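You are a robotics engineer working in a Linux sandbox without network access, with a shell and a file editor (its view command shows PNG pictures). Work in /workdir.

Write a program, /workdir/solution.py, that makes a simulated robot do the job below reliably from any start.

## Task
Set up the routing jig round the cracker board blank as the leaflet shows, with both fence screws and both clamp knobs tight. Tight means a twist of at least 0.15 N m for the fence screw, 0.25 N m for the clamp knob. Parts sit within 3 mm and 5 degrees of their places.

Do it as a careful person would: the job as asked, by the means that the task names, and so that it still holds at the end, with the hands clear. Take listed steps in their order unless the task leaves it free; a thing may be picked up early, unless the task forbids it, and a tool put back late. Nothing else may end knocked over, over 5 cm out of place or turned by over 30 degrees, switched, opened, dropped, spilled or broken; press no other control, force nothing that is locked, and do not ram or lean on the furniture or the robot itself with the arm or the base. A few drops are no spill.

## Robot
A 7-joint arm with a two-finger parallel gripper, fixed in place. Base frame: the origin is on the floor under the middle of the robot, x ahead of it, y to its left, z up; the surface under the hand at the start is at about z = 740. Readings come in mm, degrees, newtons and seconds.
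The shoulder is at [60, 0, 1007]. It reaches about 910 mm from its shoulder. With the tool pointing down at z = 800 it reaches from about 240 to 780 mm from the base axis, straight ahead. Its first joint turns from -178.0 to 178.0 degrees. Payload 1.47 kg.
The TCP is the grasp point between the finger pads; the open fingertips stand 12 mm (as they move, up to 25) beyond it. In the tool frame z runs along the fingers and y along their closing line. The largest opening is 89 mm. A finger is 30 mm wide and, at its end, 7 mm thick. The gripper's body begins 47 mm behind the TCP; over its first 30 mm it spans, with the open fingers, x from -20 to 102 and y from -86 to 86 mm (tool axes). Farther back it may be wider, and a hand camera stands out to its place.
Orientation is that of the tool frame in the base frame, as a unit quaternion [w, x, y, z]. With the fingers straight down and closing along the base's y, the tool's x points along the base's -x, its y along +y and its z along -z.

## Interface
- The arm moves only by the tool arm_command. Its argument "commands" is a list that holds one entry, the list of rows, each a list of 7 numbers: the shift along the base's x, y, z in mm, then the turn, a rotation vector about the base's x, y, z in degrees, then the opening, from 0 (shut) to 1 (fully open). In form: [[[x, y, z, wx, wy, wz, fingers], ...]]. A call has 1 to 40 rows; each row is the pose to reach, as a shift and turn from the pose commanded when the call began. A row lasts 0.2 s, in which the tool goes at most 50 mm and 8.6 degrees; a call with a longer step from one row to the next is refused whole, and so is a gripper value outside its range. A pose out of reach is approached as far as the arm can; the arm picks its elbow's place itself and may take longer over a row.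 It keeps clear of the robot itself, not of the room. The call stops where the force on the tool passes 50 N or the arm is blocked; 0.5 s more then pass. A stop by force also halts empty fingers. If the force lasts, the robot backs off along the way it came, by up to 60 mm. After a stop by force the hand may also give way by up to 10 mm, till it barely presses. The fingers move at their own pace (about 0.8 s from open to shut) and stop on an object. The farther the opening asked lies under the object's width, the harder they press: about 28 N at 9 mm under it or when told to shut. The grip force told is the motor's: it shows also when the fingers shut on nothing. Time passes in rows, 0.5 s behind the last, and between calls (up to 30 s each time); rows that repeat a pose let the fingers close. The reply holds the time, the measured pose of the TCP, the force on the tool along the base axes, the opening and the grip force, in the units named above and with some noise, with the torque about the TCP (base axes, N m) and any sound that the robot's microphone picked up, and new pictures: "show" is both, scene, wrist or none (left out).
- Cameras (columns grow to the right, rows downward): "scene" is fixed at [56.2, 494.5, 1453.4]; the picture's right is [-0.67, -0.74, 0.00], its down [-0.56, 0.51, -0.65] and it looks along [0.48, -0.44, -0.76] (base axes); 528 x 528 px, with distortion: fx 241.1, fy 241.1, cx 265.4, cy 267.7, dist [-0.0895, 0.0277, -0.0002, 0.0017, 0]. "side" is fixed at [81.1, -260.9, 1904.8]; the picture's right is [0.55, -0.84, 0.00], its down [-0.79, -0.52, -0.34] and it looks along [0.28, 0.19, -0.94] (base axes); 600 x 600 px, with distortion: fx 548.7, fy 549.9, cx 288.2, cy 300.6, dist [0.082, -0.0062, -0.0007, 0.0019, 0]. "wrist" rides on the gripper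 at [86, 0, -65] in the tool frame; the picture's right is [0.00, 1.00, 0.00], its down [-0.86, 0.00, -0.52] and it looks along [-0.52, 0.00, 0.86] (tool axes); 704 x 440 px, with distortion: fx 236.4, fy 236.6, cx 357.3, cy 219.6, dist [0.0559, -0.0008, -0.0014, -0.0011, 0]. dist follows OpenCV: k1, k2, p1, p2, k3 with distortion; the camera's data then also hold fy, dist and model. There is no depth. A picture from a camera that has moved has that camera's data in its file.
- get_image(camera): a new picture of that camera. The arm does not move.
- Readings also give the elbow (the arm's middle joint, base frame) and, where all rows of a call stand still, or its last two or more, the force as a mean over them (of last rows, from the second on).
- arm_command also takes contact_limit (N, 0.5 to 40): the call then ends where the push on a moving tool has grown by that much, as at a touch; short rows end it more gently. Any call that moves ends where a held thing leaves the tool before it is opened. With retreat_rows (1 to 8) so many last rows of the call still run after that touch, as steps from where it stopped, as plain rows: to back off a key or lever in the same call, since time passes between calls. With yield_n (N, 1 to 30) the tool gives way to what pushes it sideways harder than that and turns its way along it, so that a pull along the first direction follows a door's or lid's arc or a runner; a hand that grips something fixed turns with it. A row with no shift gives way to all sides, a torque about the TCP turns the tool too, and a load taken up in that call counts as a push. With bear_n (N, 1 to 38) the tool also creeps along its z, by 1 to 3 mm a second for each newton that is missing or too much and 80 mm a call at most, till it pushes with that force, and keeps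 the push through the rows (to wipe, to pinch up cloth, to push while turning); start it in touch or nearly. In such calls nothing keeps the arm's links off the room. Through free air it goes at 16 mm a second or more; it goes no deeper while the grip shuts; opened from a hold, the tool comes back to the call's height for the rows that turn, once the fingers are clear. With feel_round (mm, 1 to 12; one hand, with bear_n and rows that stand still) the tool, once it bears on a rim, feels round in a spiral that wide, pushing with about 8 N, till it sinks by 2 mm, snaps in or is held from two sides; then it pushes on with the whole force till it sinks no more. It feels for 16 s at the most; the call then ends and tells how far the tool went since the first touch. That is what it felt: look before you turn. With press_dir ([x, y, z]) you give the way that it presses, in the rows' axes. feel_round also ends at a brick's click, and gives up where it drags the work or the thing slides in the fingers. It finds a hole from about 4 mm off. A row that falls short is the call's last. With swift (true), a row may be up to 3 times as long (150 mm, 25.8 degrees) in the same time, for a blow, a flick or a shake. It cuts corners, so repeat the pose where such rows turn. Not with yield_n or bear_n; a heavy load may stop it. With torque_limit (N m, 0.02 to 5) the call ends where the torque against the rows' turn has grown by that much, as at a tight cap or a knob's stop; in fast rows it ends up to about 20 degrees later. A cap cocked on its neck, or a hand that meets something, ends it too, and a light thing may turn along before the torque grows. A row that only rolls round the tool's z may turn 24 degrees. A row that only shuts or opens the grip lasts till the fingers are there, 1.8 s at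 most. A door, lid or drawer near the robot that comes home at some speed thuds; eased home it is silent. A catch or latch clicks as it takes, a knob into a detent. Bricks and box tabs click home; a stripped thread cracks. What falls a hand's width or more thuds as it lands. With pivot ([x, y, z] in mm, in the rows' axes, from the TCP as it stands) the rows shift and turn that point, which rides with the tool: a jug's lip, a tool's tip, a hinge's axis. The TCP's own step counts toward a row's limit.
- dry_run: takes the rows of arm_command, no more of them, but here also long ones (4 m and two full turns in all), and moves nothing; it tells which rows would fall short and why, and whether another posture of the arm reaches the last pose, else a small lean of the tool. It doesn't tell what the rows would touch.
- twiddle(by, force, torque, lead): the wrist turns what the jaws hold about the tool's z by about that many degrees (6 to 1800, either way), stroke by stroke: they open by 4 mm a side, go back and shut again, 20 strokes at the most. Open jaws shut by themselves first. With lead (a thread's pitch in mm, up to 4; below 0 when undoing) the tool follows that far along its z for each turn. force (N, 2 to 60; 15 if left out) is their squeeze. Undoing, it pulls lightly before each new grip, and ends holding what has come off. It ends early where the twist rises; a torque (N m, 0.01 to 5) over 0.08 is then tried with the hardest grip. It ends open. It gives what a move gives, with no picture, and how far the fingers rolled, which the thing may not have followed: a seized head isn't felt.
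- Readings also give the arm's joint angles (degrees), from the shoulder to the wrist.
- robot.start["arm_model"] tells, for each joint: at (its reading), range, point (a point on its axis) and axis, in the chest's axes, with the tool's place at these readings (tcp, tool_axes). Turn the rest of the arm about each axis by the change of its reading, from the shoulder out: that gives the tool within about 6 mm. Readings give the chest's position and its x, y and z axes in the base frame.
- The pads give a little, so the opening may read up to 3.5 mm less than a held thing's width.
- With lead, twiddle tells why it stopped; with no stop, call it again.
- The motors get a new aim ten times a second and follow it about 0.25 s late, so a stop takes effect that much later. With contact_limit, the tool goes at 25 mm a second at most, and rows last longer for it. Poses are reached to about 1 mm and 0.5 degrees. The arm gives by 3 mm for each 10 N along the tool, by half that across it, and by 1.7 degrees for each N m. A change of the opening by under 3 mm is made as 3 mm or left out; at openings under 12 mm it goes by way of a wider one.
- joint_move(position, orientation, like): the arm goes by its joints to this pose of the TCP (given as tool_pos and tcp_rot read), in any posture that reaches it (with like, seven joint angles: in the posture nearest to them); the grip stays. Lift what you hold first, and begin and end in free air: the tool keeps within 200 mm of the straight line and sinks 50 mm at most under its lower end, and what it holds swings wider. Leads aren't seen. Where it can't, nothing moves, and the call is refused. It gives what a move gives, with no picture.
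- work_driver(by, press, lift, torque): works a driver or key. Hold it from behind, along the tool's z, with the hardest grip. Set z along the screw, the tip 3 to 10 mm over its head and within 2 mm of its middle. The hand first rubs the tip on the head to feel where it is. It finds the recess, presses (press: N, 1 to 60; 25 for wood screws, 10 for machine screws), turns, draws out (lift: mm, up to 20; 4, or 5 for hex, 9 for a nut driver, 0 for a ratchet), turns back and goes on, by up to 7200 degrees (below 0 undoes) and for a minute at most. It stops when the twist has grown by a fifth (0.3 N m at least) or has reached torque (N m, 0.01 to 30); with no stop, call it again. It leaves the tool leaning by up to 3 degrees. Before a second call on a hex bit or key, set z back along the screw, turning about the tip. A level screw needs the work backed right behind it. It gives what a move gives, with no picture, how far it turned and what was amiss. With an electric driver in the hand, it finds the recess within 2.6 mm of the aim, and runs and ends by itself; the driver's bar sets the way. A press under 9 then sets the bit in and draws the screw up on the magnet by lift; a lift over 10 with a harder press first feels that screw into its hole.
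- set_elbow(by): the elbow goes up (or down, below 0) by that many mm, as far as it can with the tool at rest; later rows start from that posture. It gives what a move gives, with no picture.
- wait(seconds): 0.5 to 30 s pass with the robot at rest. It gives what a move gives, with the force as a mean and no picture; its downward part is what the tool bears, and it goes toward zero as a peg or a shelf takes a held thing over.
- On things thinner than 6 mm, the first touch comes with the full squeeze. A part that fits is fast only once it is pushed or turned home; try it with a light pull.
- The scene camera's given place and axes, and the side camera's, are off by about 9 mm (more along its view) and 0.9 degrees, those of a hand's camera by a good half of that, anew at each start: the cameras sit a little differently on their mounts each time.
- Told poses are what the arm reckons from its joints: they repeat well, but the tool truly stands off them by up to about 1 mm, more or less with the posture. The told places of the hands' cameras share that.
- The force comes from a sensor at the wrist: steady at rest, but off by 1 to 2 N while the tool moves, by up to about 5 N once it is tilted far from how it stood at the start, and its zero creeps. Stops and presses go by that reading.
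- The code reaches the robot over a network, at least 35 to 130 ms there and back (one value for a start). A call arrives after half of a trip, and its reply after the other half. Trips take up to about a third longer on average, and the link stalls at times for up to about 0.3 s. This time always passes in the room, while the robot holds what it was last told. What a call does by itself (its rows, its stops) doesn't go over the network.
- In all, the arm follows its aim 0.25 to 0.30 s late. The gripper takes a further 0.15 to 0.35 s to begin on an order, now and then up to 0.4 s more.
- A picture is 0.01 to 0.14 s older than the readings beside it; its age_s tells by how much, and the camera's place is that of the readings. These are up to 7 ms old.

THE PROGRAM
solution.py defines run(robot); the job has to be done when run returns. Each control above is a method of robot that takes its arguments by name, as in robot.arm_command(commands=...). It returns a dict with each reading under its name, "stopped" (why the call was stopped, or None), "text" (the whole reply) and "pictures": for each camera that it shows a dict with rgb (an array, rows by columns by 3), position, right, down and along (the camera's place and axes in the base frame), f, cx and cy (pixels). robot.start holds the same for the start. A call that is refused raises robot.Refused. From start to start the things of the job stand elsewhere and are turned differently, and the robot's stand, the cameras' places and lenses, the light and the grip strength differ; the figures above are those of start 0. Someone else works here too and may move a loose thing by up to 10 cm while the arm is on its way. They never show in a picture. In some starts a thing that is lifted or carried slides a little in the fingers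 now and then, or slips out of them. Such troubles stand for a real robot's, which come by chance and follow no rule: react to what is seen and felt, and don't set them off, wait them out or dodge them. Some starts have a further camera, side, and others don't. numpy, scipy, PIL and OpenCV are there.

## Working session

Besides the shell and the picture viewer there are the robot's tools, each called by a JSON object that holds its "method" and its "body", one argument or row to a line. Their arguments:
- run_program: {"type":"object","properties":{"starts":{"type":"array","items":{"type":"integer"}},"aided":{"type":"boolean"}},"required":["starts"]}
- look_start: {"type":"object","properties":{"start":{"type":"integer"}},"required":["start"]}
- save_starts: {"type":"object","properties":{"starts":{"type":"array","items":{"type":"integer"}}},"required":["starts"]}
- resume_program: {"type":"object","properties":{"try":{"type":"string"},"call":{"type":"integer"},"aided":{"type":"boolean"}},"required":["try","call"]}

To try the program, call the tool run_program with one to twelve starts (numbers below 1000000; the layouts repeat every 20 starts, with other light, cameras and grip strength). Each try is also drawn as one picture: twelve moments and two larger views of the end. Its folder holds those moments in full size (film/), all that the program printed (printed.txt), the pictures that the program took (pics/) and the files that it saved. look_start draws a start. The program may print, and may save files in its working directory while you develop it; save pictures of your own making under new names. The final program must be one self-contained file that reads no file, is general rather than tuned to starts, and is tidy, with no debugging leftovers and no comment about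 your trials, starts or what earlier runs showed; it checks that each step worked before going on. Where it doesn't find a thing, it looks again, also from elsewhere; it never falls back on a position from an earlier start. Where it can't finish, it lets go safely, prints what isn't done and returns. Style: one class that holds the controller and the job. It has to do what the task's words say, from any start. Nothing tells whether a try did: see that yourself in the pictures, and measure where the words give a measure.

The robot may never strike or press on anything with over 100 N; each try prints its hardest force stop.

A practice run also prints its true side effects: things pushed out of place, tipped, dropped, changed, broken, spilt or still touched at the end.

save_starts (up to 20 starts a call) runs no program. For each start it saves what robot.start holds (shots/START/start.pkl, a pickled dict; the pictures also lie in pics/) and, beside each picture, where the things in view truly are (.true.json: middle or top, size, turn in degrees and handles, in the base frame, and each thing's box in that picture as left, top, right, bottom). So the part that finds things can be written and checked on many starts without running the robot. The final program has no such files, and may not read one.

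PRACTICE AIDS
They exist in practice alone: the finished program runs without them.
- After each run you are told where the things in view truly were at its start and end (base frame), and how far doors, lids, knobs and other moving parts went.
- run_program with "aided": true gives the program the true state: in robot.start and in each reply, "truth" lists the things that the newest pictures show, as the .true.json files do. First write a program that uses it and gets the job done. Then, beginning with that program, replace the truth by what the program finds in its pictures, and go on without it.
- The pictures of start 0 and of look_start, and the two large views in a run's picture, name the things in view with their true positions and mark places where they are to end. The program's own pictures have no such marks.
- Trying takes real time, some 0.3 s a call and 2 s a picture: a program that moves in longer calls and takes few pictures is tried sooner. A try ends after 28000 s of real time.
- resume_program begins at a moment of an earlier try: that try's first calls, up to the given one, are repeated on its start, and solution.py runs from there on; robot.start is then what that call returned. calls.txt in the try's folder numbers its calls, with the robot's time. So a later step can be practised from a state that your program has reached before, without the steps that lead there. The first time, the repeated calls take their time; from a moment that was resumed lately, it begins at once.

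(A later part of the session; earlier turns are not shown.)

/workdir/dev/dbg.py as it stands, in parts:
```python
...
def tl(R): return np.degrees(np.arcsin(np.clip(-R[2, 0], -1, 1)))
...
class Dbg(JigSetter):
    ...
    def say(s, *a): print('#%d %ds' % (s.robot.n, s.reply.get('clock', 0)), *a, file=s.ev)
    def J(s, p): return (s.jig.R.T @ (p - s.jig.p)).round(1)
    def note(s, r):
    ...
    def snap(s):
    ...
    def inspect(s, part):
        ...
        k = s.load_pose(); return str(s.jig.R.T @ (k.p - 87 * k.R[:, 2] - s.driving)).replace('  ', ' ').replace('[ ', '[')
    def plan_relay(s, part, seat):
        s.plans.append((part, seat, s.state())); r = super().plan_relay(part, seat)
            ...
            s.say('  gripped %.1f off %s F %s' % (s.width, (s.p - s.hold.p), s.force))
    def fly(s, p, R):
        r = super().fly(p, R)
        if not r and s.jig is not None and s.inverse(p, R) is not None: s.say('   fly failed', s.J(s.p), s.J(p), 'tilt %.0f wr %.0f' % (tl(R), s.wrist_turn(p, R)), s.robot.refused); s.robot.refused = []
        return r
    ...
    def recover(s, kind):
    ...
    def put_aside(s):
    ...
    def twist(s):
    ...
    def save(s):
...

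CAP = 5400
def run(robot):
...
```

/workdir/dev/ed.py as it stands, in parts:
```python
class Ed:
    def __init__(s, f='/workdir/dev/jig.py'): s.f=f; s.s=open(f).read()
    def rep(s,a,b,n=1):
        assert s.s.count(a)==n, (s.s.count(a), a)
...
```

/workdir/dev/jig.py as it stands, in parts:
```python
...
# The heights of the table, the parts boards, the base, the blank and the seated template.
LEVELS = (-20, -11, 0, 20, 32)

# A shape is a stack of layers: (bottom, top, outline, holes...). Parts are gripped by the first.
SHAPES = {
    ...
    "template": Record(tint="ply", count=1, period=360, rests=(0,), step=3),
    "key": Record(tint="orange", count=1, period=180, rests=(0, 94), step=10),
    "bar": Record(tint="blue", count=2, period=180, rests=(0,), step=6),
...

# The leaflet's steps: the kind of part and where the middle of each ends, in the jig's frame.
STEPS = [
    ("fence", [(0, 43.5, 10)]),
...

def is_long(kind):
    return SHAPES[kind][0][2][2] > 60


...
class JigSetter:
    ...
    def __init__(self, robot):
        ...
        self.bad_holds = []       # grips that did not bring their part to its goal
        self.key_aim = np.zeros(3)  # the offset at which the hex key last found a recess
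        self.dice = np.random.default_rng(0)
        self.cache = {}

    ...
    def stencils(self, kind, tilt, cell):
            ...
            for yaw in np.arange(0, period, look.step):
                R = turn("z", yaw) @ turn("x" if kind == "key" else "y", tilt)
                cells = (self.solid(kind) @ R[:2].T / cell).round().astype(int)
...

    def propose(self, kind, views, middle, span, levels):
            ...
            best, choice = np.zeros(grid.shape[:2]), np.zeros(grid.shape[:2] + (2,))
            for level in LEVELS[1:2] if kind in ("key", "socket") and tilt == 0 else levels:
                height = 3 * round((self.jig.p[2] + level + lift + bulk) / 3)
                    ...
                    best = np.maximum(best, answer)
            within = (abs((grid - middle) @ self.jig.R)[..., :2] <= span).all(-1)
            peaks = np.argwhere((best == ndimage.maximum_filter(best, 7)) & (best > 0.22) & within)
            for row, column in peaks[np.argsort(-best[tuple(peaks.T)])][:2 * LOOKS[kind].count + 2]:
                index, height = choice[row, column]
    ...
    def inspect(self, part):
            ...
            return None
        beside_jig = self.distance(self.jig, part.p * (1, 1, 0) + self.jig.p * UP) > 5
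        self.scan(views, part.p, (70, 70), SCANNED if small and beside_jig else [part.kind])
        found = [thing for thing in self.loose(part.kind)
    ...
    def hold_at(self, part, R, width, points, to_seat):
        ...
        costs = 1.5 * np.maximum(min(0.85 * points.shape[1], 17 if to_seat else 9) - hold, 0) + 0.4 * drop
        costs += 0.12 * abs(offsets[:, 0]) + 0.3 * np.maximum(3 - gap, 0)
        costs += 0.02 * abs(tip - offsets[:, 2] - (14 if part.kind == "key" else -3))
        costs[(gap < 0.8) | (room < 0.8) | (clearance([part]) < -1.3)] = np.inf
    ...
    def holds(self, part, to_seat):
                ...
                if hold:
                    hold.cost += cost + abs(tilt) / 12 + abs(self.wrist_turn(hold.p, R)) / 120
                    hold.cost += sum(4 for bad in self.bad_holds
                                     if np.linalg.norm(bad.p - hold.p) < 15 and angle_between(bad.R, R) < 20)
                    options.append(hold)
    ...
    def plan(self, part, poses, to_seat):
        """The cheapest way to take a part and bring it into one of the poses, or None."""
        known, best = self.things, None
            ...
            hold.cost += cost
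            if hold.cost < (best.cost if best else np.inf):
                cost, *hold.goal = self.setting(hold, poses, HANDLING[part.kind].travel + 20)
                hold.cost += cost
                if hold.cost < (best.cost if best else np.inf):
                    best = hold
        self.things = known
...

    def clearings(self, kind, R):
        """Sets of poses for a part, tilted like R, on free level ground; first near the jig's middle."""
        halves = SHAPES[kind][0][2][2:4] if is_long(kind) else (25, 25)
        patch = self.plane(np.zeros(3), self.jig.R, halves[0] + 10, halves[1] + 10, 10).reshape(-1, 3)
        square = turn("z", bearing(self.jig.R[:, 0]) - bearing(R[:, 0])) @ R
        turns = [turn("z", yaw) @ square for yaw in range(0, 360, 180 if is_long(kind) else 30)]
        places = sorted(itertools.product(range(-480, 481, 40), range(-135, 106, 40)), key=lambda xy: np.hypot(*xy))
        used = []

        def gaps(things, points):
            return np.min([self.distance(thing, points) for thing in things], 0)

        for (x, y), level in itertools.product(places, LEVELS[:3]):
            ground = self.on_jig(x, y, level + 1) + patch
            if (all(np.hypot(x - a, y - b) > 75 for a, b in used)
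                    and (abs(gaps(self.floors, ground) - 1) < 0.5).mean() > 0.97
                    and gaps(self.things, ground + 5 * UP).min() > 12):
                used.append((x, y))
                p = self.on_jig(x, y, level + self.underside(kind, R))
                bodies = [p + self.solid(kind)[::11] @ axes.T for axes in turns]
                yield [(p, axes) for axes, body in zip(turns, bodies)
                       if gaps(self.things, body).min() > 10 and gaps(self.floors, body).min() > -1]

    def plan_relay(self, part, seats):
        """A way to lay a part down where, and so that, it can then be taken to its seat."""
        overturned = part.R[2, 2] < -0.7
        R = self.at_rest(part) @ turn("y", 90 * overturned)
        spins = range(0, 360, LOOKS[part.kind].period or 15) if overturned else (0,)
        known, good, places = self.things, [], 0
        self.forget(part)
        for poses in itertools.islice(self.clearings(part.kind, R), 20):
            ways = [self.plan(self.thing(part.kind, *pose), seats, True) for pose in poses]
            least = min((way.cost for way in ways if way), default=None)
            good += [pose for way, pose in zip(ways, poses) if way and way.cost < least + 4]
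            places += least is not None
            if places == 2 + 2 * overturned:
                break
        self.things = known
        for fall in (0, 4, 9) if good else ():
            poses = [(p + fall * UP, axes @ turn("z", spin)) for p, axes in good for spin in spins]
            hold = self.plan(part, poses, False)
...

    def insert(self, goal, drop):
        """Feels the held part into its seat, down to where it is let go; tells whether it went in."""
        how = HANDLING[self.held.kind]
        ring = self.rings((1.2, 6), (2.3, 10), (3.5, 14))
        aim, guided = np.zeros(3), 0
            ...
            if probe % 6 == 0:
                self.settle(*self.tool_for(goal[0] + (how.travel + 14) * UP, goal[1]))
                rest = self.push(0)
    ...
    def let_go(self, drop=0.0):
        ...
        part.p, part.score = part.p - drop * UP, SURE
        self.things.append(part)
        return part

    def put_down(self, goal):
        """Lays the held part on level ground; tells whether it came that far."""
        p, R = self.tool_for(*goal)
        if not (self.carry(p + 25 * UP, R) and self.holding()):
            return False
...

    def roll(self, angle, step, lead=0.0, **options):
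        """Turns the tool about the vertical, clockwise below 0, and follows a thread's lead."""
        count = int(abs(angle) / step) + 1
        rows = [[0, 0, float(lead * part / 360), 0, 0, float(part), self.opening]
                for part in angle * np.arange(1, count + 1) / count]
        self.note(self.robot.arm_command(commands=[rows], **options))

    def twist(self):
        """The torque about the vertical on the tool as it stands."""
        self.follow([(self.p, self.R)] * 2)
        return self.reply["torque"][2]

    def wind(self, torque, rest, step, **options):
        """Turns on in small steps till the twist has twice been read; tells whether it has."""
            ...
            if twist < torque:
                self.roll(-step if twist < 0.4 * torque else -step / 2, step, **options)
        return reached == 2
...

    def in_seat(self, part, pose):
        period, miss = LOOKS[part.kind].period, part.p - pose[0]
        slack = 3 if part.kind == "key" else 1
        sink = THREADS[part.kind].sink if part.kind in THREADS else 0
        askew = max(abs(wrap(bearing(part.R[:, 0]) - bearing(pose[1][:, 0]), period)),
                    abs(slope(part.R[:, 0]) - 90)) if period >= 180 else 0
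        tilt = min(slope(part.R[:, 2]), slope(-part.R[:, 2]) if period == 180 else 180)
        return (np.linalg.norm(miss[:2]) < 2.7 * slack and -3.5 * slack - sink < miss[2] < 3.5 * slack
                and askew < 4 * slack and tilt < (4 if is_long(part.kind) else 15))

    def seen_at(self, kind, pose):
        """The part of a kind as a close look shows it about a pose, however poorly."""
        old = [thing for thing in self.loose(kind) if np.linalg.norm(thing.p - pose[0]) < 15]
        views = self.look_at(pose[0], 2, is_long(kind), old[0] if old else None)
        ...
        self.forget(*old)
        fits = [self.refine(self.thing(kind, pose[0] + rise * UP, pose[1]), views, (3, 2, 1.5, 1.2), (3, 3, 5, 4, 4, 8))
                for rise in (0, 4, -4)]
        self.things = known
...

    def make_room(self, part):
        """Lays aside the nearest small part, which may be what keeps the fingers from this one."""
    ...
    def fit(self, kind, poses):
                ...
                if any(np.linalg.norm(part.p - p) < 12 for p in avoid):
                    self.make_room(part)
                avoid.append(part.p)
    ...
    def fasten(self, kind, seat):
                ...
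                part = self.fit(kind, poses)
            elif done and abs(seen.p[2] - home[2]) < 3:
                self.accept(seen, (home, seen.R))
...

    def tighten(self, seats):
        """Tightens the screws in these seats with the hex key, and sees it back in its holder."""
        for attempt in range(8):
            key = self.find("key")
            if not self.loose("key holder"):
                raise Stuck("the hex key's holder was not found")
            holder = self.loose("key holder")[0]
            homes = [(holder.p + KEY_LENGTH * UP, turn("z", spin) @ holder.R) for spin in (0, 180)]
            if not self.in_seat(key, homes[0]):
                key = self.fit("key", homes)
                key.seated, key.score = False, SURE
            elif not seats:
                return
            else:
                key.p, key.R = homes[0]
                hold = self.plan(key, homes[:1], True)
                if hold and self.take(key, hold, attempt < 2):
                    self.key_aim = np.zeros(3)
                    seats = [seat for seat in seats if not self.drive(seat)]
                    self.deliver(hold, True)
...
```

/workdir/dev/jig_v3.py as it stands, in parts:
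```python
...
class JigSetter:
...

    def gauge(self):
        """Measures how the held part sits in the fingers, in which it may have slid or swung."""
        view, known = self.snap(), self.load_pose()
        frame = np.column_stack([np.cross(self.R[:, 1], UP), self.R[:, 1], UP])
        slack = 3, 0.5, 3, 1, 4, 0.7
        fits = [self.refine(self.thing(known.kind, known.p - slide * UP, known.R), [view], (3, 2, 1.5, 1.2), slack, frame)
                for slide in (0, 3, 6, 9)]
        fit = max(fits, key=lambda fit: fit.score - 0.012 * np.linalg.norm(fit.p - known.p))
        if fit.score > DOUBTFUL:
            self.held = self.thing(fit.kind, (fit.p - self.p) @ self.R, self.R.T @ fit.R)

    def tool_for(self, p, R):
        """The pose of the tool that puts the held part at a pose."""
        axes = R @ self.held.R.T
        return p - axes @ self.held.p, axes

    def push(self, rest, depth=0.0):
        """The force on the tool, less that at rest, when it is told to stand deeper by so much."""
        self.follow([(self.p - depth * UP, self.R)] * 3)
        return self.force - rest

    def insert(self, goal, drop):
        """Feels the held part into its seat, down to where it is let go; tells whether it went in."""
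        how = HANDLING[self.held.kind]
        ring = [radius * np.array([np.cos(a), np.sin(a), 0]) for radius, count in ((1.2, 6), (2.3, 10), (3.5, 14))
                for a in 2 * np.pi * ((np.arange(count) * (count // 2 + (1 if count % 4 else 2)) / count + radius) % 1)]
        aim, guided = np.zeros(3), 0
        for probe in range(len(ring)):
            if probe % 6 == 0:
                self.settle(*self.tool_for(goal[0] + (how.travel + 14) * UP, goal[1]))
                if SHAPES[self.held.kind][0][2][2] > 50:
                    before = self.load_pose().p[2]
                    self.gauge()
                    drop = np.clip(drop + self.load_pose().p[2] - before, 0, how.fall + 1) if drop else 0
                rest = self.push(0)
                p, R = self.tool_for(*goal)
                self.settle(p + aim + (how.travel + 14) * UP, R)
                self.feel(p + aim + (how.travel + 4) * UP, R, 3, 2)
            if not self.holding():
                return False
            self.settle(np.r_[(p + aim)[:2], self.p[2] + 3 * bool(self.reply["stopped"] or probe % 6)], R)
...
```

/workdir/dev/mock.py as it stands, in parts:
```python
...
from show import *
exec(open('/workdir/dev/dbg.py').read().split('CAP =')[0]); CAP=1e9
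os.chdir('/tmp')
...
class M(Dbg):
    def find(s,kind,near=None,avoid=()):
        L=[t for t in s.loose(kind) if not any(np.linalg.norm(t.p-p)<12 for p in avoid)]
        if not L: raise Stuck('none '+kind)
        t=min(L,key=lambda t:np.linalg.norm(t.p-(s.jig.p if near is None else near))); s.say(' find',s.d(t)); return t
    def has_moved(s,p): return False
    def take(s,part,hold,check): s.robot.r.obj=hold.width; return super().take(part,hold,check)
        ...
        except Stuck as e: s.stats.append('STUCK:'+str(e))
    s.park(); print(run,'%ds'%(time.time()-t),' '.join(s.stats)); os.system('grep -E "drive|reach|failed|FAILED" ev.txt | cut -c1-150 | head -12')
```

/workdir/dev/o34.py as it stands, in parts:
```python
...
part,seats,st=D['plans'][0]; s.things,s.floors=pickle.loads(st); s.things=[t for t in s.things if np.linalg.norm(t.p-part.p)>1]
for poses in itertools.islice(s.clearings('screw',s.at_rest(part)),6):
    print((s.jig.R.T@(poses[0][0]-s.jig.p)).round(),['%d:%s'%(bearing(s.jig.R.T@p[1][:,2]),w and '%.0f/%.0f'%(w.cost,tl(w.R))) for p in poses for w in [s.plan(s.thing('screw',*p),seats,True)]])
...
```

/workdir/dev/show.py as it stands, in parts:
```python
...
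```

```bash
cd /workdir/dev; cat > p4.py <<'E'
from ed import Ed
e=Ed()
# ---- flying
e.meth('fly','''
    def routes(self, p, R):
        """Ways to a pose by the joints, round or over what is in the way, as poses and postures."""
        things = self.things + self.floors
        need = min(12.0, self.room(self.p, self.R, self.width, things, self.held) - 2,
                   self.room(p, R, self.width, things, self.held) - 2)

        def lifted(at, axes, lift):
            inward = (self.shoulder - at) * (1, 1, 0)
            inward *= ramp(np.linalg.norm(inward), 420, 600) / 700
            return [(at + lift * (UP + inward), axes)] if lift else []

        def free(first, last):
            shares = np.linspace(0, 1, int(abs(last - first).max() / 3) + 2)
            poses = (self.forward(first + f * (last - first))[:2] for f in shares)
            return all(self.room(*pose, self.width, things, self.held) >= need for pose in poses)

        detours = [[]] if self.jig is None else [[], [self.overhead()]]
        lifts = (0, 0), (60, 0), (0, 60), (60, 60), (130, 130), (0, 130), (220, 220)
        for detour, (leave, arrive) in itertools.product(detours, lifts):
            poses = lifted(self.p, self.R, leave) + detour + lifted(p, R, arrive) + [(p, R)]
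            postures = [self.inverse(*pose) for pose in poses]
            if all(joints is not None for joints in postures) and all(
                    map(free, [self.joints] + postures, postures)):
                yield zip(poses, postures)

    def fly(self, p, R, untangle=True):
        """Goes to a pose by the joints; tells whether it did."""
        if self.inverse(p, R) is None:
            return False
        for route in itertools.islice(self.routes(p, R), 4):
            try:
                for (at, axes), joints in route:
                    quaternion = np.roll(Rotation.from_matrix(axes).as_quat(), 1)
                    self.note(self.robot.joint_move(position=at.tolist(), orientation=quaternion.tolist(),
                                                    like=joints.tolist()))
                    if self.reply["stopped"]:
                        return False
                return True
            except self.robot.Refused:
                continue
        posture = self.inverse(self.p, self.R)
        if untangle and self.jig is not None and (posture is None or abs(posture - self.joints).max() > 20):
            self.traverse(*self.overhead())
            return self.fly(p, R, False)
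        return False
''')
e.meth('carry','''
    def traverse(self, p, R):
        """Goes to a pose along straight lines, no higher than it has to; tells whether it did."""
        things = self.things + self.floors
        start = self.p, self.R
        need = min(12.0, self.room(*start, self.width, things, self.held) - 1,
                   self.room(p, R, self.width, things, self.held) - 1)
        abreast = self.on_jig(0.8 * self.jig.R[:, 0] @ (self.p - self.jig.p), -30)
        for height, detour in itertools.product(np.arange(0, 200, 12) + max(self.p[2], p[2]), (False, True)):
            corners = [(np.r_[self.p[:2], height], self.R), (np.r_[p[:2], height], R), (p, R)]
            if detour:
                corners.insert(1, (np.r_[abreast[:2], height], self.R))
            poses = sum((self.line(a, b, 30) for a, b in zip([start] + corners, corners)), [])
            if all(self.room(*pose, self.width, things, self.held) >= need for pose in poses) and all(
                    np.linalg.norm(at - 247 * axes[:, 2] - self.shoulder) < 722 for at, axes in poses):
                return self.follow(poses)
        return False

    def carry(self, p, R):
        """Takes the held part to a pose; tells whether it is there and still held."""
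        return self.holding() and (self.traverse(p, R) or self.holding() and self.fly(p, R)) and self.holding()
''')
# ---- perception
e.rep('''rests=(0, 94), step=10''','''rests=(0, 94, 180), step=10''')
e.rep('''def is_long(kind):''','''def tipped(kind, angle):
    """The turn by which a part falls over."""
    return turn("x" if kind == "key" else "y", angle)


def is_long(kind):''')
e.rep('''turn("z", yaw) @ turn("x" if kind == "key" else "y", tilt)''','''turn("z", yaw) @ tipped(kind, tilt)''')
e.rep('''            for level in LEVELS[1:2] if kind in ("key", "socket") and tilt == 0 else levels:''','''            for level in {"key": LEVELS[1:3], "socket": LEVELS[1:2]}.get(kind, levels) if tilt == 0 else levels:''')
e.meth('scan','''
    def within(self, p, middle, span):
        return (abs((p - middle) @ self.jig.R)[..., :2] <= span).all(-1)

    def over_base(self, p):
        return self.within(p, self.jig.p, SHAPES["base"][0][2][2:4])

    def scan(self, views, middle, span, kinds):
        """Brings what is known of the loose things within a span of a place up to date."""
        seated = [thing.kind for thing in self.things if thing.seated]
        levels = LEVELS[:3 + ("fence" in seated) + ("template" in seated)]
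        for kind in kinds:
            count = LOOKS[kind].count - seated.count(kind)
            if count == 0:
                continue
            old = [thing for thing in self.loose(kind) if self.within(thing.p, middle, span)]
            self.forget(*old)
            fits = [self.measure(guess, views) for guess in old + self.propose(kind, views, middle, span, levels)]
            for thing in old:
                thing.score, thing.fresh = min(0.85 * thing.score, SURE), False
            for fit in sorted(fits + old, key=lambda fit: -fit.score):
                if fit.score < DOUBTFUL or not self.within(fit.p, self.jig.p, TABLE_SPAN):
                    continue
                rivals = [thing for thing in self.things + self.floors if self.overlaps(fit, thing)]
                if all(rival.kind in LOOKS and not rival.seated and self.merit(rival) < self.merit(fit)
                       for rival in rivals):
                    self.forget(*rivals)
                    self.things.append(fit)
            self.forget(*(thing for thing in self.loose(kind)[count:]
                          if thing.score < SURE or self.within(thing.p, middle, span)))
        board = self.jig.p[2] + LEVELS[1]
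        for key in self.loose("key")[:1]:
            upright = slope(key.R[:, 2]) < 15 and abs(key.p[2] - KEY_LENGTH - board) < 8
            if upright and key.fresh and not self.over_base(key.p):
                self.forget(*self.loose("key holder"))
                self.things.append(self.thing("key holder", np.r_[key.p[:2], board], self.at_rest(key)))
''')
e.rep('''            within = (abs((grid - middle) @ self.jig.R)[..., :2] <= span).all(-1)
            peaks = np.argwhere((best == ndimage.maximum_filter(best, 7)) & (best > 0.22) & within)''','''            peaks = np.argwhere((best == ndimage.maximum_filter(best, 7)) & (best > 0.22)
                                & self.within(grid, middle, span))''')
e.rep('''LEVELS = (-20, -11, 0, 20, 32)
''','''LEVELS = (-20, -11, 0, 20, 32)
TABLE_SPAN = (620, 260)  # how far from the base's middle things may lie
''')
e.rep('''        beside_jig = self.distance(self.jig, part.p * (1, 1, 0) + self.jig.p * UP) > 5
        self.scan(views, part.p, (70, 70), SCANNED if small and beside_jig else [part.kind])''','''        crowded = small and not self.over_base(part.p)
        neighbours = [kind for kind in SCANNED if not is_long(kind)]
        self.scan(views, part.p, (70, 70), neighbours if crowded else [part.kind])''')
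e.rep('''        fits = [self.refine(self.thing(kind, pose[0] + rise * UP, pose[1]), views, (3, 2, 1.5, 1.2), (3, 3, 5, 4, 4, 8))
                for rise in (0, 4, -4)]''','''        guesses = [self.thing(kind, pose[0] + rise * UP, turn("z", spin) @ pose[1]) for rise in (0, 4, -4)
                   for spin in range(0, 60 if kind == "knob" else 1, 15)]
        fits = [self.refine(guess, views, (3, 2, 1.5, 1.2), (3, 3, 5, 4, 4, 8)) for guess in guesses]''')
e.rep('''        self.things.append(part)
        return part

    def make_room''','''        self.things.append(part)
        if sum(thing.seated for thing in self.things if thing.kind == part.kind) == LOOKS[part.kind].count:
            self.forget(*self.loose(part.kind) if part.kind != "key" else ())
        return part

    def make_room''')
e.rep('''elif done and abs(seen.p[2] - home[2]) < 3:''','''elif done and -5 < seen.p[2] - home[2] < 2.7:''')
# ---- planning
e.rep('''        costs += 0.12 * abs(offsets[:, 0]) + 0.3 * np.maximum(3 - gap, 0)
''','''        costs += 0.12 * abs(offsets[:, 0] + 6 * (part.kind == "key")) + 0.3 * np.maximum(3 - gap, 0)
''')
e.rep('''                    hold.cost += cost + abs(tilt) / 12 + abs(self.wrist_turn(hold.p, R)) / 120
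''','''                    hold.cost += cost + abs(tilt) / 12 + abs(self.wrist_turn(hold.p, R)) / 120
                    hold.cost += 8 * (part.kind == "key" and seated[2, 0] > -0.1)  # its tip is hidden
''')
e.meth('clearings','''
    def clearings(self, kind, R):
        """Sets of poses for a part, tilted like R, on free level ground; first near the jig's middle."""
        halves = SHAPES[kind][0][2][2:4] if is_long(kind) else (25, 25)
        patch = self.plane(np.zeros(3), self.jig.R, halves[0] + 10, halves[1] + 10, 10).reshape(-1, 3)
        square = turn("z", bearing(self.jig.R[:, 0]) - bearing(R[:, 0])) @ R
        turns = [turn("z", yaw) @ square for yaw in range(0, 360, 180 if is_long(kind) else 15)]
        places = itertools.product(range(-480, 481, 40), range(-135, 106, 40))
        used = []

        def gaps(things, points):
            return np.min([self.distance(thing, points) for thing in things], 0)

        for (x, y), level in itertools.product(sorted(places, key=lambda xy: np.hypot(*xy)), LEVELS[:3]):
            ground = self.on_jig(x, y, level + 1) + patch
            if (all(np.hypot(x - a, y - b) > 75 for a, b in used)
                    and (abs(gaps(self.floors, ground) - 1) < 0.5).mean() > 0.97
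                    and gaps(self.things, ground + 5 * UP).min() > 12):
                used.append((x, y))
                p = self.on_jig(x, y, level + self.underside(kind, R))
                bodies = [p + self.solid(kind)[::11] @ axes.T for axes in turns]
                yield [(p, axes) for axes, body in zip(turns, bodies)
                       if gaps(self.things, body).min() > 10 and gaps(self.floors, body).min() > -1]

    def stopovers(self, part, seats):
        """Poses on free ground from which a part can be seated: first those that forgive a small turn."""
        known, safe, tight = self.things, [], []
        self.forget(part, *(key for key in self.loose("key") if self.over_base(key.p)))
        for poses in itertools.islice(self.clearings(part.kind, self.at_rest(part)), 16):
            ways = [self.plan(self.thing(part.kind, *pose), seats, True) for pose in poses]
            costs = np.array([way.cost if way else np.inf for way in ways] or [np.inf])
            worst = np.max([costs, np.roll(costs, 1), np.roll(costs, -1)], 0)
            if np.isfinite(worst.min()):
                safe.append([pose for pose, cost in zip(poses, worst) if cost < worst.min() + 3])
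            tight += [pose for pose, way in zip(poses, ways) if way]
            if len(safe) == 2:
                break
        self.things = known
        return sum(safe, []), tight
''')
e.meth('plan_relay','''
    def open_ground(self, part, R):
        """Poses for a part, tilted like R, on the first few clearings."""
        known = self.things
        self.forget(part)
        poses = sum(itertools.islice(self.clearings(part.kind, R), 5), [])
        self.things = known
        return poses

    def relay_goals(self, part, seats):
        """Sets of poses to lay a part down in, those first that bring it nearest to being seated."""
        rest = self.at_rest(part)
        if part.R[2, 2] > -0.7:
            yield from self.stopovers(part, seats) if seats else ()
        else:
            spins = [turn("z", spin) for spin in range(0, 360, LOOKS[part.kind].period or 15)]
            for angle in (90, 110) if part.kind in ("knob", "key") else (90, 60):
                poses = self.open_ground(part, rest @ tipped(part.kind, angle))
                yield [(p, axes @ spin) for p, axes in poses[::2] for spin in spins]
        yield [(p, axes) for p, axes in self.open_ground(part, rest) if np.linalg.norm(p - part.p) > 60]

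    def plan_relay(self, part, seats):
        """A way to lay a part down where, and so that, it is easier to take to its seat; or None."""
        if not self.plan(part, None, False):
            return None
        for poses in filter(None, self.relay_goals(part, seats)):
            for fall in (0, 4, 9):
                hold = self.plan(part, [(p + fall * UP, axes) for p, axes in poses], False)
                if hold:
                    return hold
        return None
''')
e.rep('''            if hold.cost < (best.cost if best else np.inf):
                cost, *hold.goal = self.setting(hold, poses, HANDLING[part.kind].travel + 20)
                hold.cost += cost
                if hold.cost < (best.cost if best else np.inf):
                    best = hold''','''            if poses and hold.cost < (best.cost if best else np.inf):
                cost, *hold.goal = self.setting(hold, poses, HANDLING[part.kind].travel + 20)
                hold.cost += cost
            if hold.cost < (best.cost if best else np.inf):
                best = hold''')
e.rep('''        """The cheapest way to take a part and bring it into one of the poses, or None."""''','''        """The cheapest way to take a part and bring it into one of the poses, if any are given; or None."""''')
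# ---- handling
e.rep('''    def insert(self, goal, drop):
        """Feels the held part into its seat, down to where it is let go; tells whether it went in."""
        how = HANDLING[self.held.kind]
''','''    def travel(self, goal):
        """How far the held part goes from first meeting a seat to resting there."""
        in_fence = self.held.kind == "key" and self.over_base(goal[0])
        return LEVELS[3] if in_fence else HANDLING[self.held.kind].travel

    def insert(self, goal, drop):
        """Feels the held part into its seat, down to where it is let go; tells whether it went in."""
        travel = self.travel(goal)
''')
e.rep('how.travel','travel',5)
e.rep('''        if not (self.carry(p + 25 * UP, R) and self.holding()):''','''        if not self.carry(p + 25 * UP, R):''')
e.meth('deliver','''
    def bring_to_seat(self, hold):
        """Carries the held part over its seat and feels it in; tells whether it went in."""
        key = self.held.kind == "key"
        for _ in range(3 if key else 1):
            if key:
                self.gauge()
            above = self.tool_for(hold.goal[0] + (self.travel(hold.goal) + 14) * UP, hold.goal[1])
            if self.carry(*above) and self.insert(hold.goal, hold.drop):
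                return True
        return False

    def deliver(self, hold, to_seat):
        """Brings the held part to a plan's goal; tells whether it got there, and where to look for it."""
        done = self.bring_to_seat(hold) if to_seat else self.put_down(hold.goal)
        if not done and self.holding():
            self.put_aside()
        if not self.holding():
            return False, self.recover(self.held.kind)
        return done, self.let_go(hold.drop * done).p
''')
e.meth('drive','''
    def gauge(self):
        """Measures how the held key sits in the fingers, by the bearings of its handle's ends and its tip."""
        key = self.held
        if abs(key.R[1, 0]) > 0.5:
            return
        facing = self.jig.R @ turn("z", 90 * np.sign(key.R[0, 0]))
        if not self.carry(*self.tool_for(self.on_jig(0, -65, KEY_LENGTH + 35), facing)):
            return
        view = self.snap()
        eye = (view.eye - view.p) @ view.R
        angles = np.arange(0, 85, 0.1)
        fan = eye * (1, 0, 1) + 165 * np.c_[-np.sin(np.radians(angles)), 0 * angles, np.cos(np.radians(angles))]
        pixels = self.project(view, view.p + (fan + np.array([(0, y, 0) for y in (-1, 0, 1)])[:, None]) @ view.R.T)
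        orange, dark = (sample(view.tints[tint], pixels).mean(0) / 255 for tint in ("orange", "dark"))

        def slid(x):
            return self.thing("key", key.p + (x[0], 0, x[1]), turn("y", x[2]) @ key.R)

        def bearings(x):
            part = slid(x)
            points = np.vstack([KEY_CORNERS, [(side, 0, -KEY_LENGTH) for side in (-3, 3)]])
            rays = part.p + points @ part.R.T - eye
            seen = np.degrees(np.arctan2(-rays[:, 0], rays[:, 2]))
            return np.array([seen[:-2].min(), seen[:-2].max(), seen[-2:].min()])

        rise = ndimage.gaussian_filter1d(orange, 6, order=1)
        near, far = ((sign * rise * np.exp(-((angles - at) / 12) ** 2)).argmax()
                     for sign, at in zip((1, -1), bearings(np.zeros(3))))
        tip = near - np.cumsum(dark[near - 3::-1] - 0.5).argmax() - 3
        weights = np.array([5, 5, 5 * (near - tip > 8)])
        fit = least_squares(lambda x: np.r_[weights * (bearings(x) - angles[[near, far, tip]]), x / (3, 5, 10)],
                            np.zeros(3))
        if (abs(fit.x) < (12, 14, 25)).all():
            self.held = slid(fit.x)

    def key_tip(self):
        key = self.load_pose()
        return key.p - KEY_LENGTH * key.R[:, 2]

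    def drive(self, seat):
        """Feels the held hex key into a screw and turns it tight; tells whether it is tight."""
        head = self.on_jig(*seat) + SHAPES["screw"][0][1] * UP
        middle, misses, strokes, tight = head + KEY_LENGTH * UP, 5, 0, False
        ring = [np.zeros(3)] + self.rings((1.6, 6), (3.0, 10), (1.0, 4), (2.3, 8), (4.2, 14))
        while ring and not tight and self.holding():
            if misses >= 5:
                self.gauge()
                arc, misses, height = self.key_arc(middle), 0, 8
                if len(arc) < 11 or not self.carry(*self.tool_for(middle + 20 * UP, arc[0])):
                    return False
            p, R = self.tool_for(middle + ring[0], arc[0])
            self.settle(p + height * UP, R)
            rest = self.twist()
            self.feel(p - 11 * UP, R, 2.5, 0.8)
            touch = self.key_tip()[2] - head[2]
            if touch > -6.5:
                self.roll(-72, 4, torque_limit=0.14, **PRESSING)
            depth = self.key_tip()[2] - head[2]
            inside = -6.5 < touch and -9 < depth < max(touch - 2.6, -2.6)
            if inside and not self.reply["stopped"] and len(arc) > 13:
                self.roll(-10 * (len(arc) - 13), 4, torque_limit=0.14, **PRESSING)
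            if self.reply["stopped"] and touch > -6.5 and self.key_tip()[2] - head[2] > -9:
                self.follow([(self.p, self.R)] * 7, **dict(PRESSING, bear_n=6))
                tight = self.wind(THREADS["screw"].torque, rest, 2)
                self.roll(3, 3)
            strokes = strokes + 1 if inside and strokes < 3 else 0
            if not strokes:
                ring.pop(0)
                misses += 1 if -6.5 < depth < 4 else 3
            height = max(touch, 0) + 6
            self.feel(self.p + (height - depth) * UP, self.R, 18, 2.5)
        self.feel(self.p + 12 * UP, self.R, 18, 4)
        return tight
''')
e.meth('roll','''
    def roll(self, angle, step, lead=0.0, **options):
        """Turns the tool about the vertical, or about a held key, clockwise below 0 and along a lead."""
        count = int(abs(angle) / step) + 1
        rows = [[0, 0, float(lead * part / 360), 0, 0, float(part), self.opening]
                for part in angle * np.arange(1, count + 1) / count]
        if self.held is not None:
            options["pivot"] = (self.key_tip() - self.p).tolist()
        self.note(self.robot.arm_command(commands=[rows], **options))
''')
e.rep('''def wind(self, torque, rest, step, **options):''','''def wind(self, torque, rest, step):''')
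e.rep('''else -step / 2, step, **options)''','''else -step / 2, step)''')
e.rep('''
# The leaflet's steps''','''PRESSING = {"bear_n": 4.5, "press_dir": [0, 0, -1]}  # how the key bears on a screw

# The leaflet's steps''')
e.rep('''        self.key_aim = np.zeros(3)  # the offset at which the hex key last found a recess
''','')
# ---- job
e.meth('in_seat','''
    def in_seat(self, part, pose):
        period, miss = LOOKS[part.kind].period, part.p - pose[0]
        askew = abs(wrap(bearing(part.R[:, 0]) - bearing(pose[1][:, 0]), period)) if period >= 180 else 0
        if part.kind == "key":
            leaning = self.over_base(part.p)
            return (np.linalg.norm(miss[:2]) < 8 + 8 * leaning and -10 - 12 * leaning < miss[2] < 10
                    and (leaning or askew < 15) and slope(part.R[:, 2]) < 15)
        sink = THREADS[part.kind].sink if part.kind in THREADS else 0
        tilt = min(slope(part.R[:, 2]), slope(-part.R[:, 2]) if period == 180 else 180)
        return (np.linalg.norm(miss[:2]) < 2.7 and -3.5 - sink < miss[2] < 3.5
                and askew < 4 and tilt < (4 if period >= 180 else 15))
''')
e.meth('make_room','''
    def key_homes(self):
        """The poses of the hex key in its holder."""
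        if not self.loose("key holder"):
            self.find("key")
        for holder in self.loose("key holder"):
            return [(holder.p + KEY_LENGTH * UP, turn("z", spin) @ holder.R) for spin in (0, 180)]
        raise Stuck("the hex key's holder was not found")

    def stand_key(self, poses):
        key = self.fit("key", poses)
        key.seated, key.score = False, SURE

    def relay(self, part, seats):
        """Lays a part down where it is easier to take; tells whether it was moved."""
        hold = self.plan_relay(part, seats)
        if not (hold and self.take(part, hold, True)):
            return False
        self.deliver(hold, False)
        return True

    def make_room(self, part, seats):
        """Moves what keeps the fingers from a part: the nearest small part, or for a while the hex key."""
        if part.kind == "screw" and any(self.distance(key, part.p) < 110 for key in self.loose("key")):
            homes, berth = self.key_homes(), np.r_[seats[0][0][:2], self.jig.p[2] + KEY_LENGTH]
            self.stand_key([(berth, self.jig.R @ turn("z", spin)) for spin in range(0, 360, 45)])
            for _ in range(3):
                part = self.find(part.kind, part.p)
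                if self.relay(part, seats):
                    break
            self.stand_key(homes)
            return
        others = [thing for kind in ("peg", "post", "bar", "knob", "screw") for thing in self.loose(kind)
                  if thing is not part and self.distance(thing, part.p) < 70]
        other = others and self.inspect(min(others, key=lambda thing: self.distance(thing, part.p)))
        if other:
            self.relay(other, None)
''')
e.rep('self.make_room(part)','self.make_room(part, poses)')
e.meth('tighten','''
    def tighten(self, seats):
        """Tightens the screws in these seats with the hex key, and sees it back in its holder."""
        for attempt in range(8):
            key, homes = self.find("key"), self.key_homes()
            if not self.in_seat(key, homes[0]):
                self.stand_key(homes)
            elif not seats:
                return
            else:
                key.p, key.R = homes[0]
                hold = self.plan(key, homes[:1], True)
                if hold and self.take(key, hold, attempt < 2):
                    seats = [seat for seat in seats if not self.drive(seat)]
                    self.deliver(hold, True)
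                if hold:
                    self.bad_holds.append(hold)
        raise Stuck("the screws could not be tightened with the hex key")
''')
e.save()
d=Ed('/workdir/dev/dbg.py')
d.rep('''    def fly(s, p, R):
        r = super().fly(p, R)
        if not r and''','''    def gauge(s):
        a = s.held; n = len(s.log); super().gauge(); b = s.held
        tip = lambda k: k.p - 87 * k.R[:, 2]
        o = [o for o in (s.log[-1]['truth'] or []) if 'key' in o['name']]
        s.gauges.append((len(s.log) - 1, a, b))
        s.say('  gauge', len(s.log) > n and n, 'c', a.p, b.p - a.p, 'tip', tip(b) - tip(a), o and 'mid err %s t%s' % ((b.p - 39 * b.R[:, 2] - (o[0]['centre'] - s.p) @ s.R), o[0]['tilt']))
    def fly(s, p, R, untangle=True):
        if not untangle: s.say('   untangled', s.J(s.p), s.joints)
        r = super().fly(p, R, untangle)
        if not r and untangle and''')
d.rep("'tilt %.0f wr %.0f' % (tl(R), s.wrist_turn(p, R)), s.robot.refused)","'tilt %.0f wr %.0f' % (tl(R), s.wrist_turn(p, R)), len(s.robot.refused))")
d.rep('CAP = 5400','CAP = 7000')
d.save()
E
python p4.py; sed -i 's/    def has_moved(s,p): return False/    def has_moved(s,p): return False\n    def inspect(s,p): return p\n    def gauge(s): s.carry(*s.tool_for(s.on_jig(0,-65,122),s.jig.R@turn("z",90*np.sign(s.held.R[0,0]))))/' mock.py
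sed -i 's/        L=\[t for t in s.loose(kind) if not any(np.linalg.norm(t.p-p)<12 for p in avoid)\]/        L=[t for t in s.loose(kind) if not any(np.linalg.norm(t.p-p)<12 for p in avoid)] or s.loose(kind)/; s/^os.chdir(.*/os.makedirs("\/tmp\/m%d"%os.getpid()); os.chdir("\/tmp\/m%d"%os.getpid())/; s/grep -E "drive|reach|failed|FAILED" ev.txt | cut -c1-150 | head -12/grep -E "drive .*arc|reach|failed|FAILED" ev.txt | cut -c1-120 | head -6; cp ev.txt \/tmp\/ev_'"'"'+run+'"'"'.txt/' mock.py
(timeout 550 python mock.py 023_start108 023_start119 2>&1 | tail -30) & (timeout 550 python mock.py 023_start111 023_start102 2>&1 | tail -30); wait
```

```text
023_start108 123s fe 3 noplan sc> sc 3 T noplan noplan ke 3 noplan noplan noplan ke 3 noplan ke 3 noplan noplan noplan ke 3 noplan ke 3 noplan noplan noplan ke 3 noplan ke 3 noplan noplan noplan ke 3 noplan ke 3 noplan noplan noplan ke 3 noplan ke 3 noplan noplan noplan ke 3 noplan ke 3 noplan noplan noplan ke 3 noplan ke 3 noplan noplan noplan ke 3 noplan ke 3 noplan noplan noplan ke 3 noplan ke 3 noplan noplan noplan ke 3 noplan ke 3 noplan noplan noplan ke 3 STUCK:the screw did not go into its place pe 3 pe 3 pe 3 bl 3 te 3 noplan po> po 3 noplan noplan noplan noplan noplan noplan noplan noplan noplan noplan noplan noplan STUCK:the post did not go into its place ba 3 ba 3 kn 3 T kn 3 T
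023_start119 20s fe 3 sc 3 T STUCK:none screw pe 3 pe 3 pe 3 bl 3 te 3 po 3 po 3 ba 3 ba 3 kn 3 T kn 3 T
#152 0s   drive (45, 57, 11) arc 25 tilt 10
#369 0s   drive (-45, 57, 11) arc 25 tilt 10
#606 0s   drive (45, 57, 11) arc 25 tilt 10
#823 0s   drive (-45, 57, 11) arc 25 tilt 10
#1061 0s   drive (45, 57, 11) arc 25 tilt 30
#1278 0s   drive (-45, 57, 11) arc 25 tilt 30
023_start111 219s fe 3 sc> sc 3 T sc 3 T NODRIVE NODRIVE ke 3 NODRIVE NODRIVE ke 3 NODRIVE NODRIVE ke 3 NODRIVE NODRIVE ke 3 NODRIVE NODRIVE ke 3 NODRIVE NODRIVE ke 3 NODRIVE NODRIVE ke 3 NODRIVE NODRIVE ke 3 STUCK:the screws could not be tightened with the hex key pe> pe 3 pe 3 pe 3 bl 3 te 3 po 3 po 3 ba 3 ba 3 kn 3 T kn 3 T
023_start102 62s fe 3 sc> sc 3 T noplan noplan noplan noplan noplan noplan noplan noplan noplan noplan noplan noplan STUCK:the screw did not go into its place pe 3 pe 3 pe 3 bl 3 te 3 po 3 po 3 ba 3 ba 3 kn 3 T kn 3 T
```

```bash
cd /workdir; ls; ls dev; wc -l dev/jig.py; cat dev/mk.sh; cat dev/ev.sh
```

```text
__pycache__
all_truth.txt
dev
pics
runs
shots
solution.py
start0
bamap.py
base.py
cal.pkl
cal1.py
cal2.py
cam.py
collect.py
collect2.py
dbg.py
ds.py
ed.py
ev.sh
fit.pkl
jig.py
jig_v1.py
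jig_v2.py
jig_v3.py
jig_v4.py
kin.py
m.py
mk.sh
mock.py
o1.py
o10.py
o11.py
o12.py
o13.py
o14.py
o15.py
o16.py
o17.py
o18.py
o19.py
o2.py
o20.py
o21.py
o22.py
o23.py
o24.py
o25.py
o26.py
o27.py
o28.py
o29.py
o3.py
o30.py
o31.py
o32.py
o33.py
o34.py
o4.py
o5.py
o6.py
o7.py
o8.py
o9.py
off.py
p1.py
p2.py
p3.py
p4.py
run_look.py
show.py
t1.py
t2.py
t3.py
t4.py
t5.py
t6.py
x1.py
1721 dev/jig.py
#!/bin/sh
cd /workdir; cat dev/jig.py dev/dbg.py $1 > solution.py; python -m py_compile solution.py
#!/bin/sh
# ev.sh RUN_startS [width] : event log with runs of "fly failed" collapsed
awk -v W=${2:-220} '/fly failed/{n++; if(n==1) print substr($0,1,W); next} {if(n>1) print "    ... " n " fly failures"; n=0; print substr($0,1,W)}' /workdir/runs/$1/ev.txt
```

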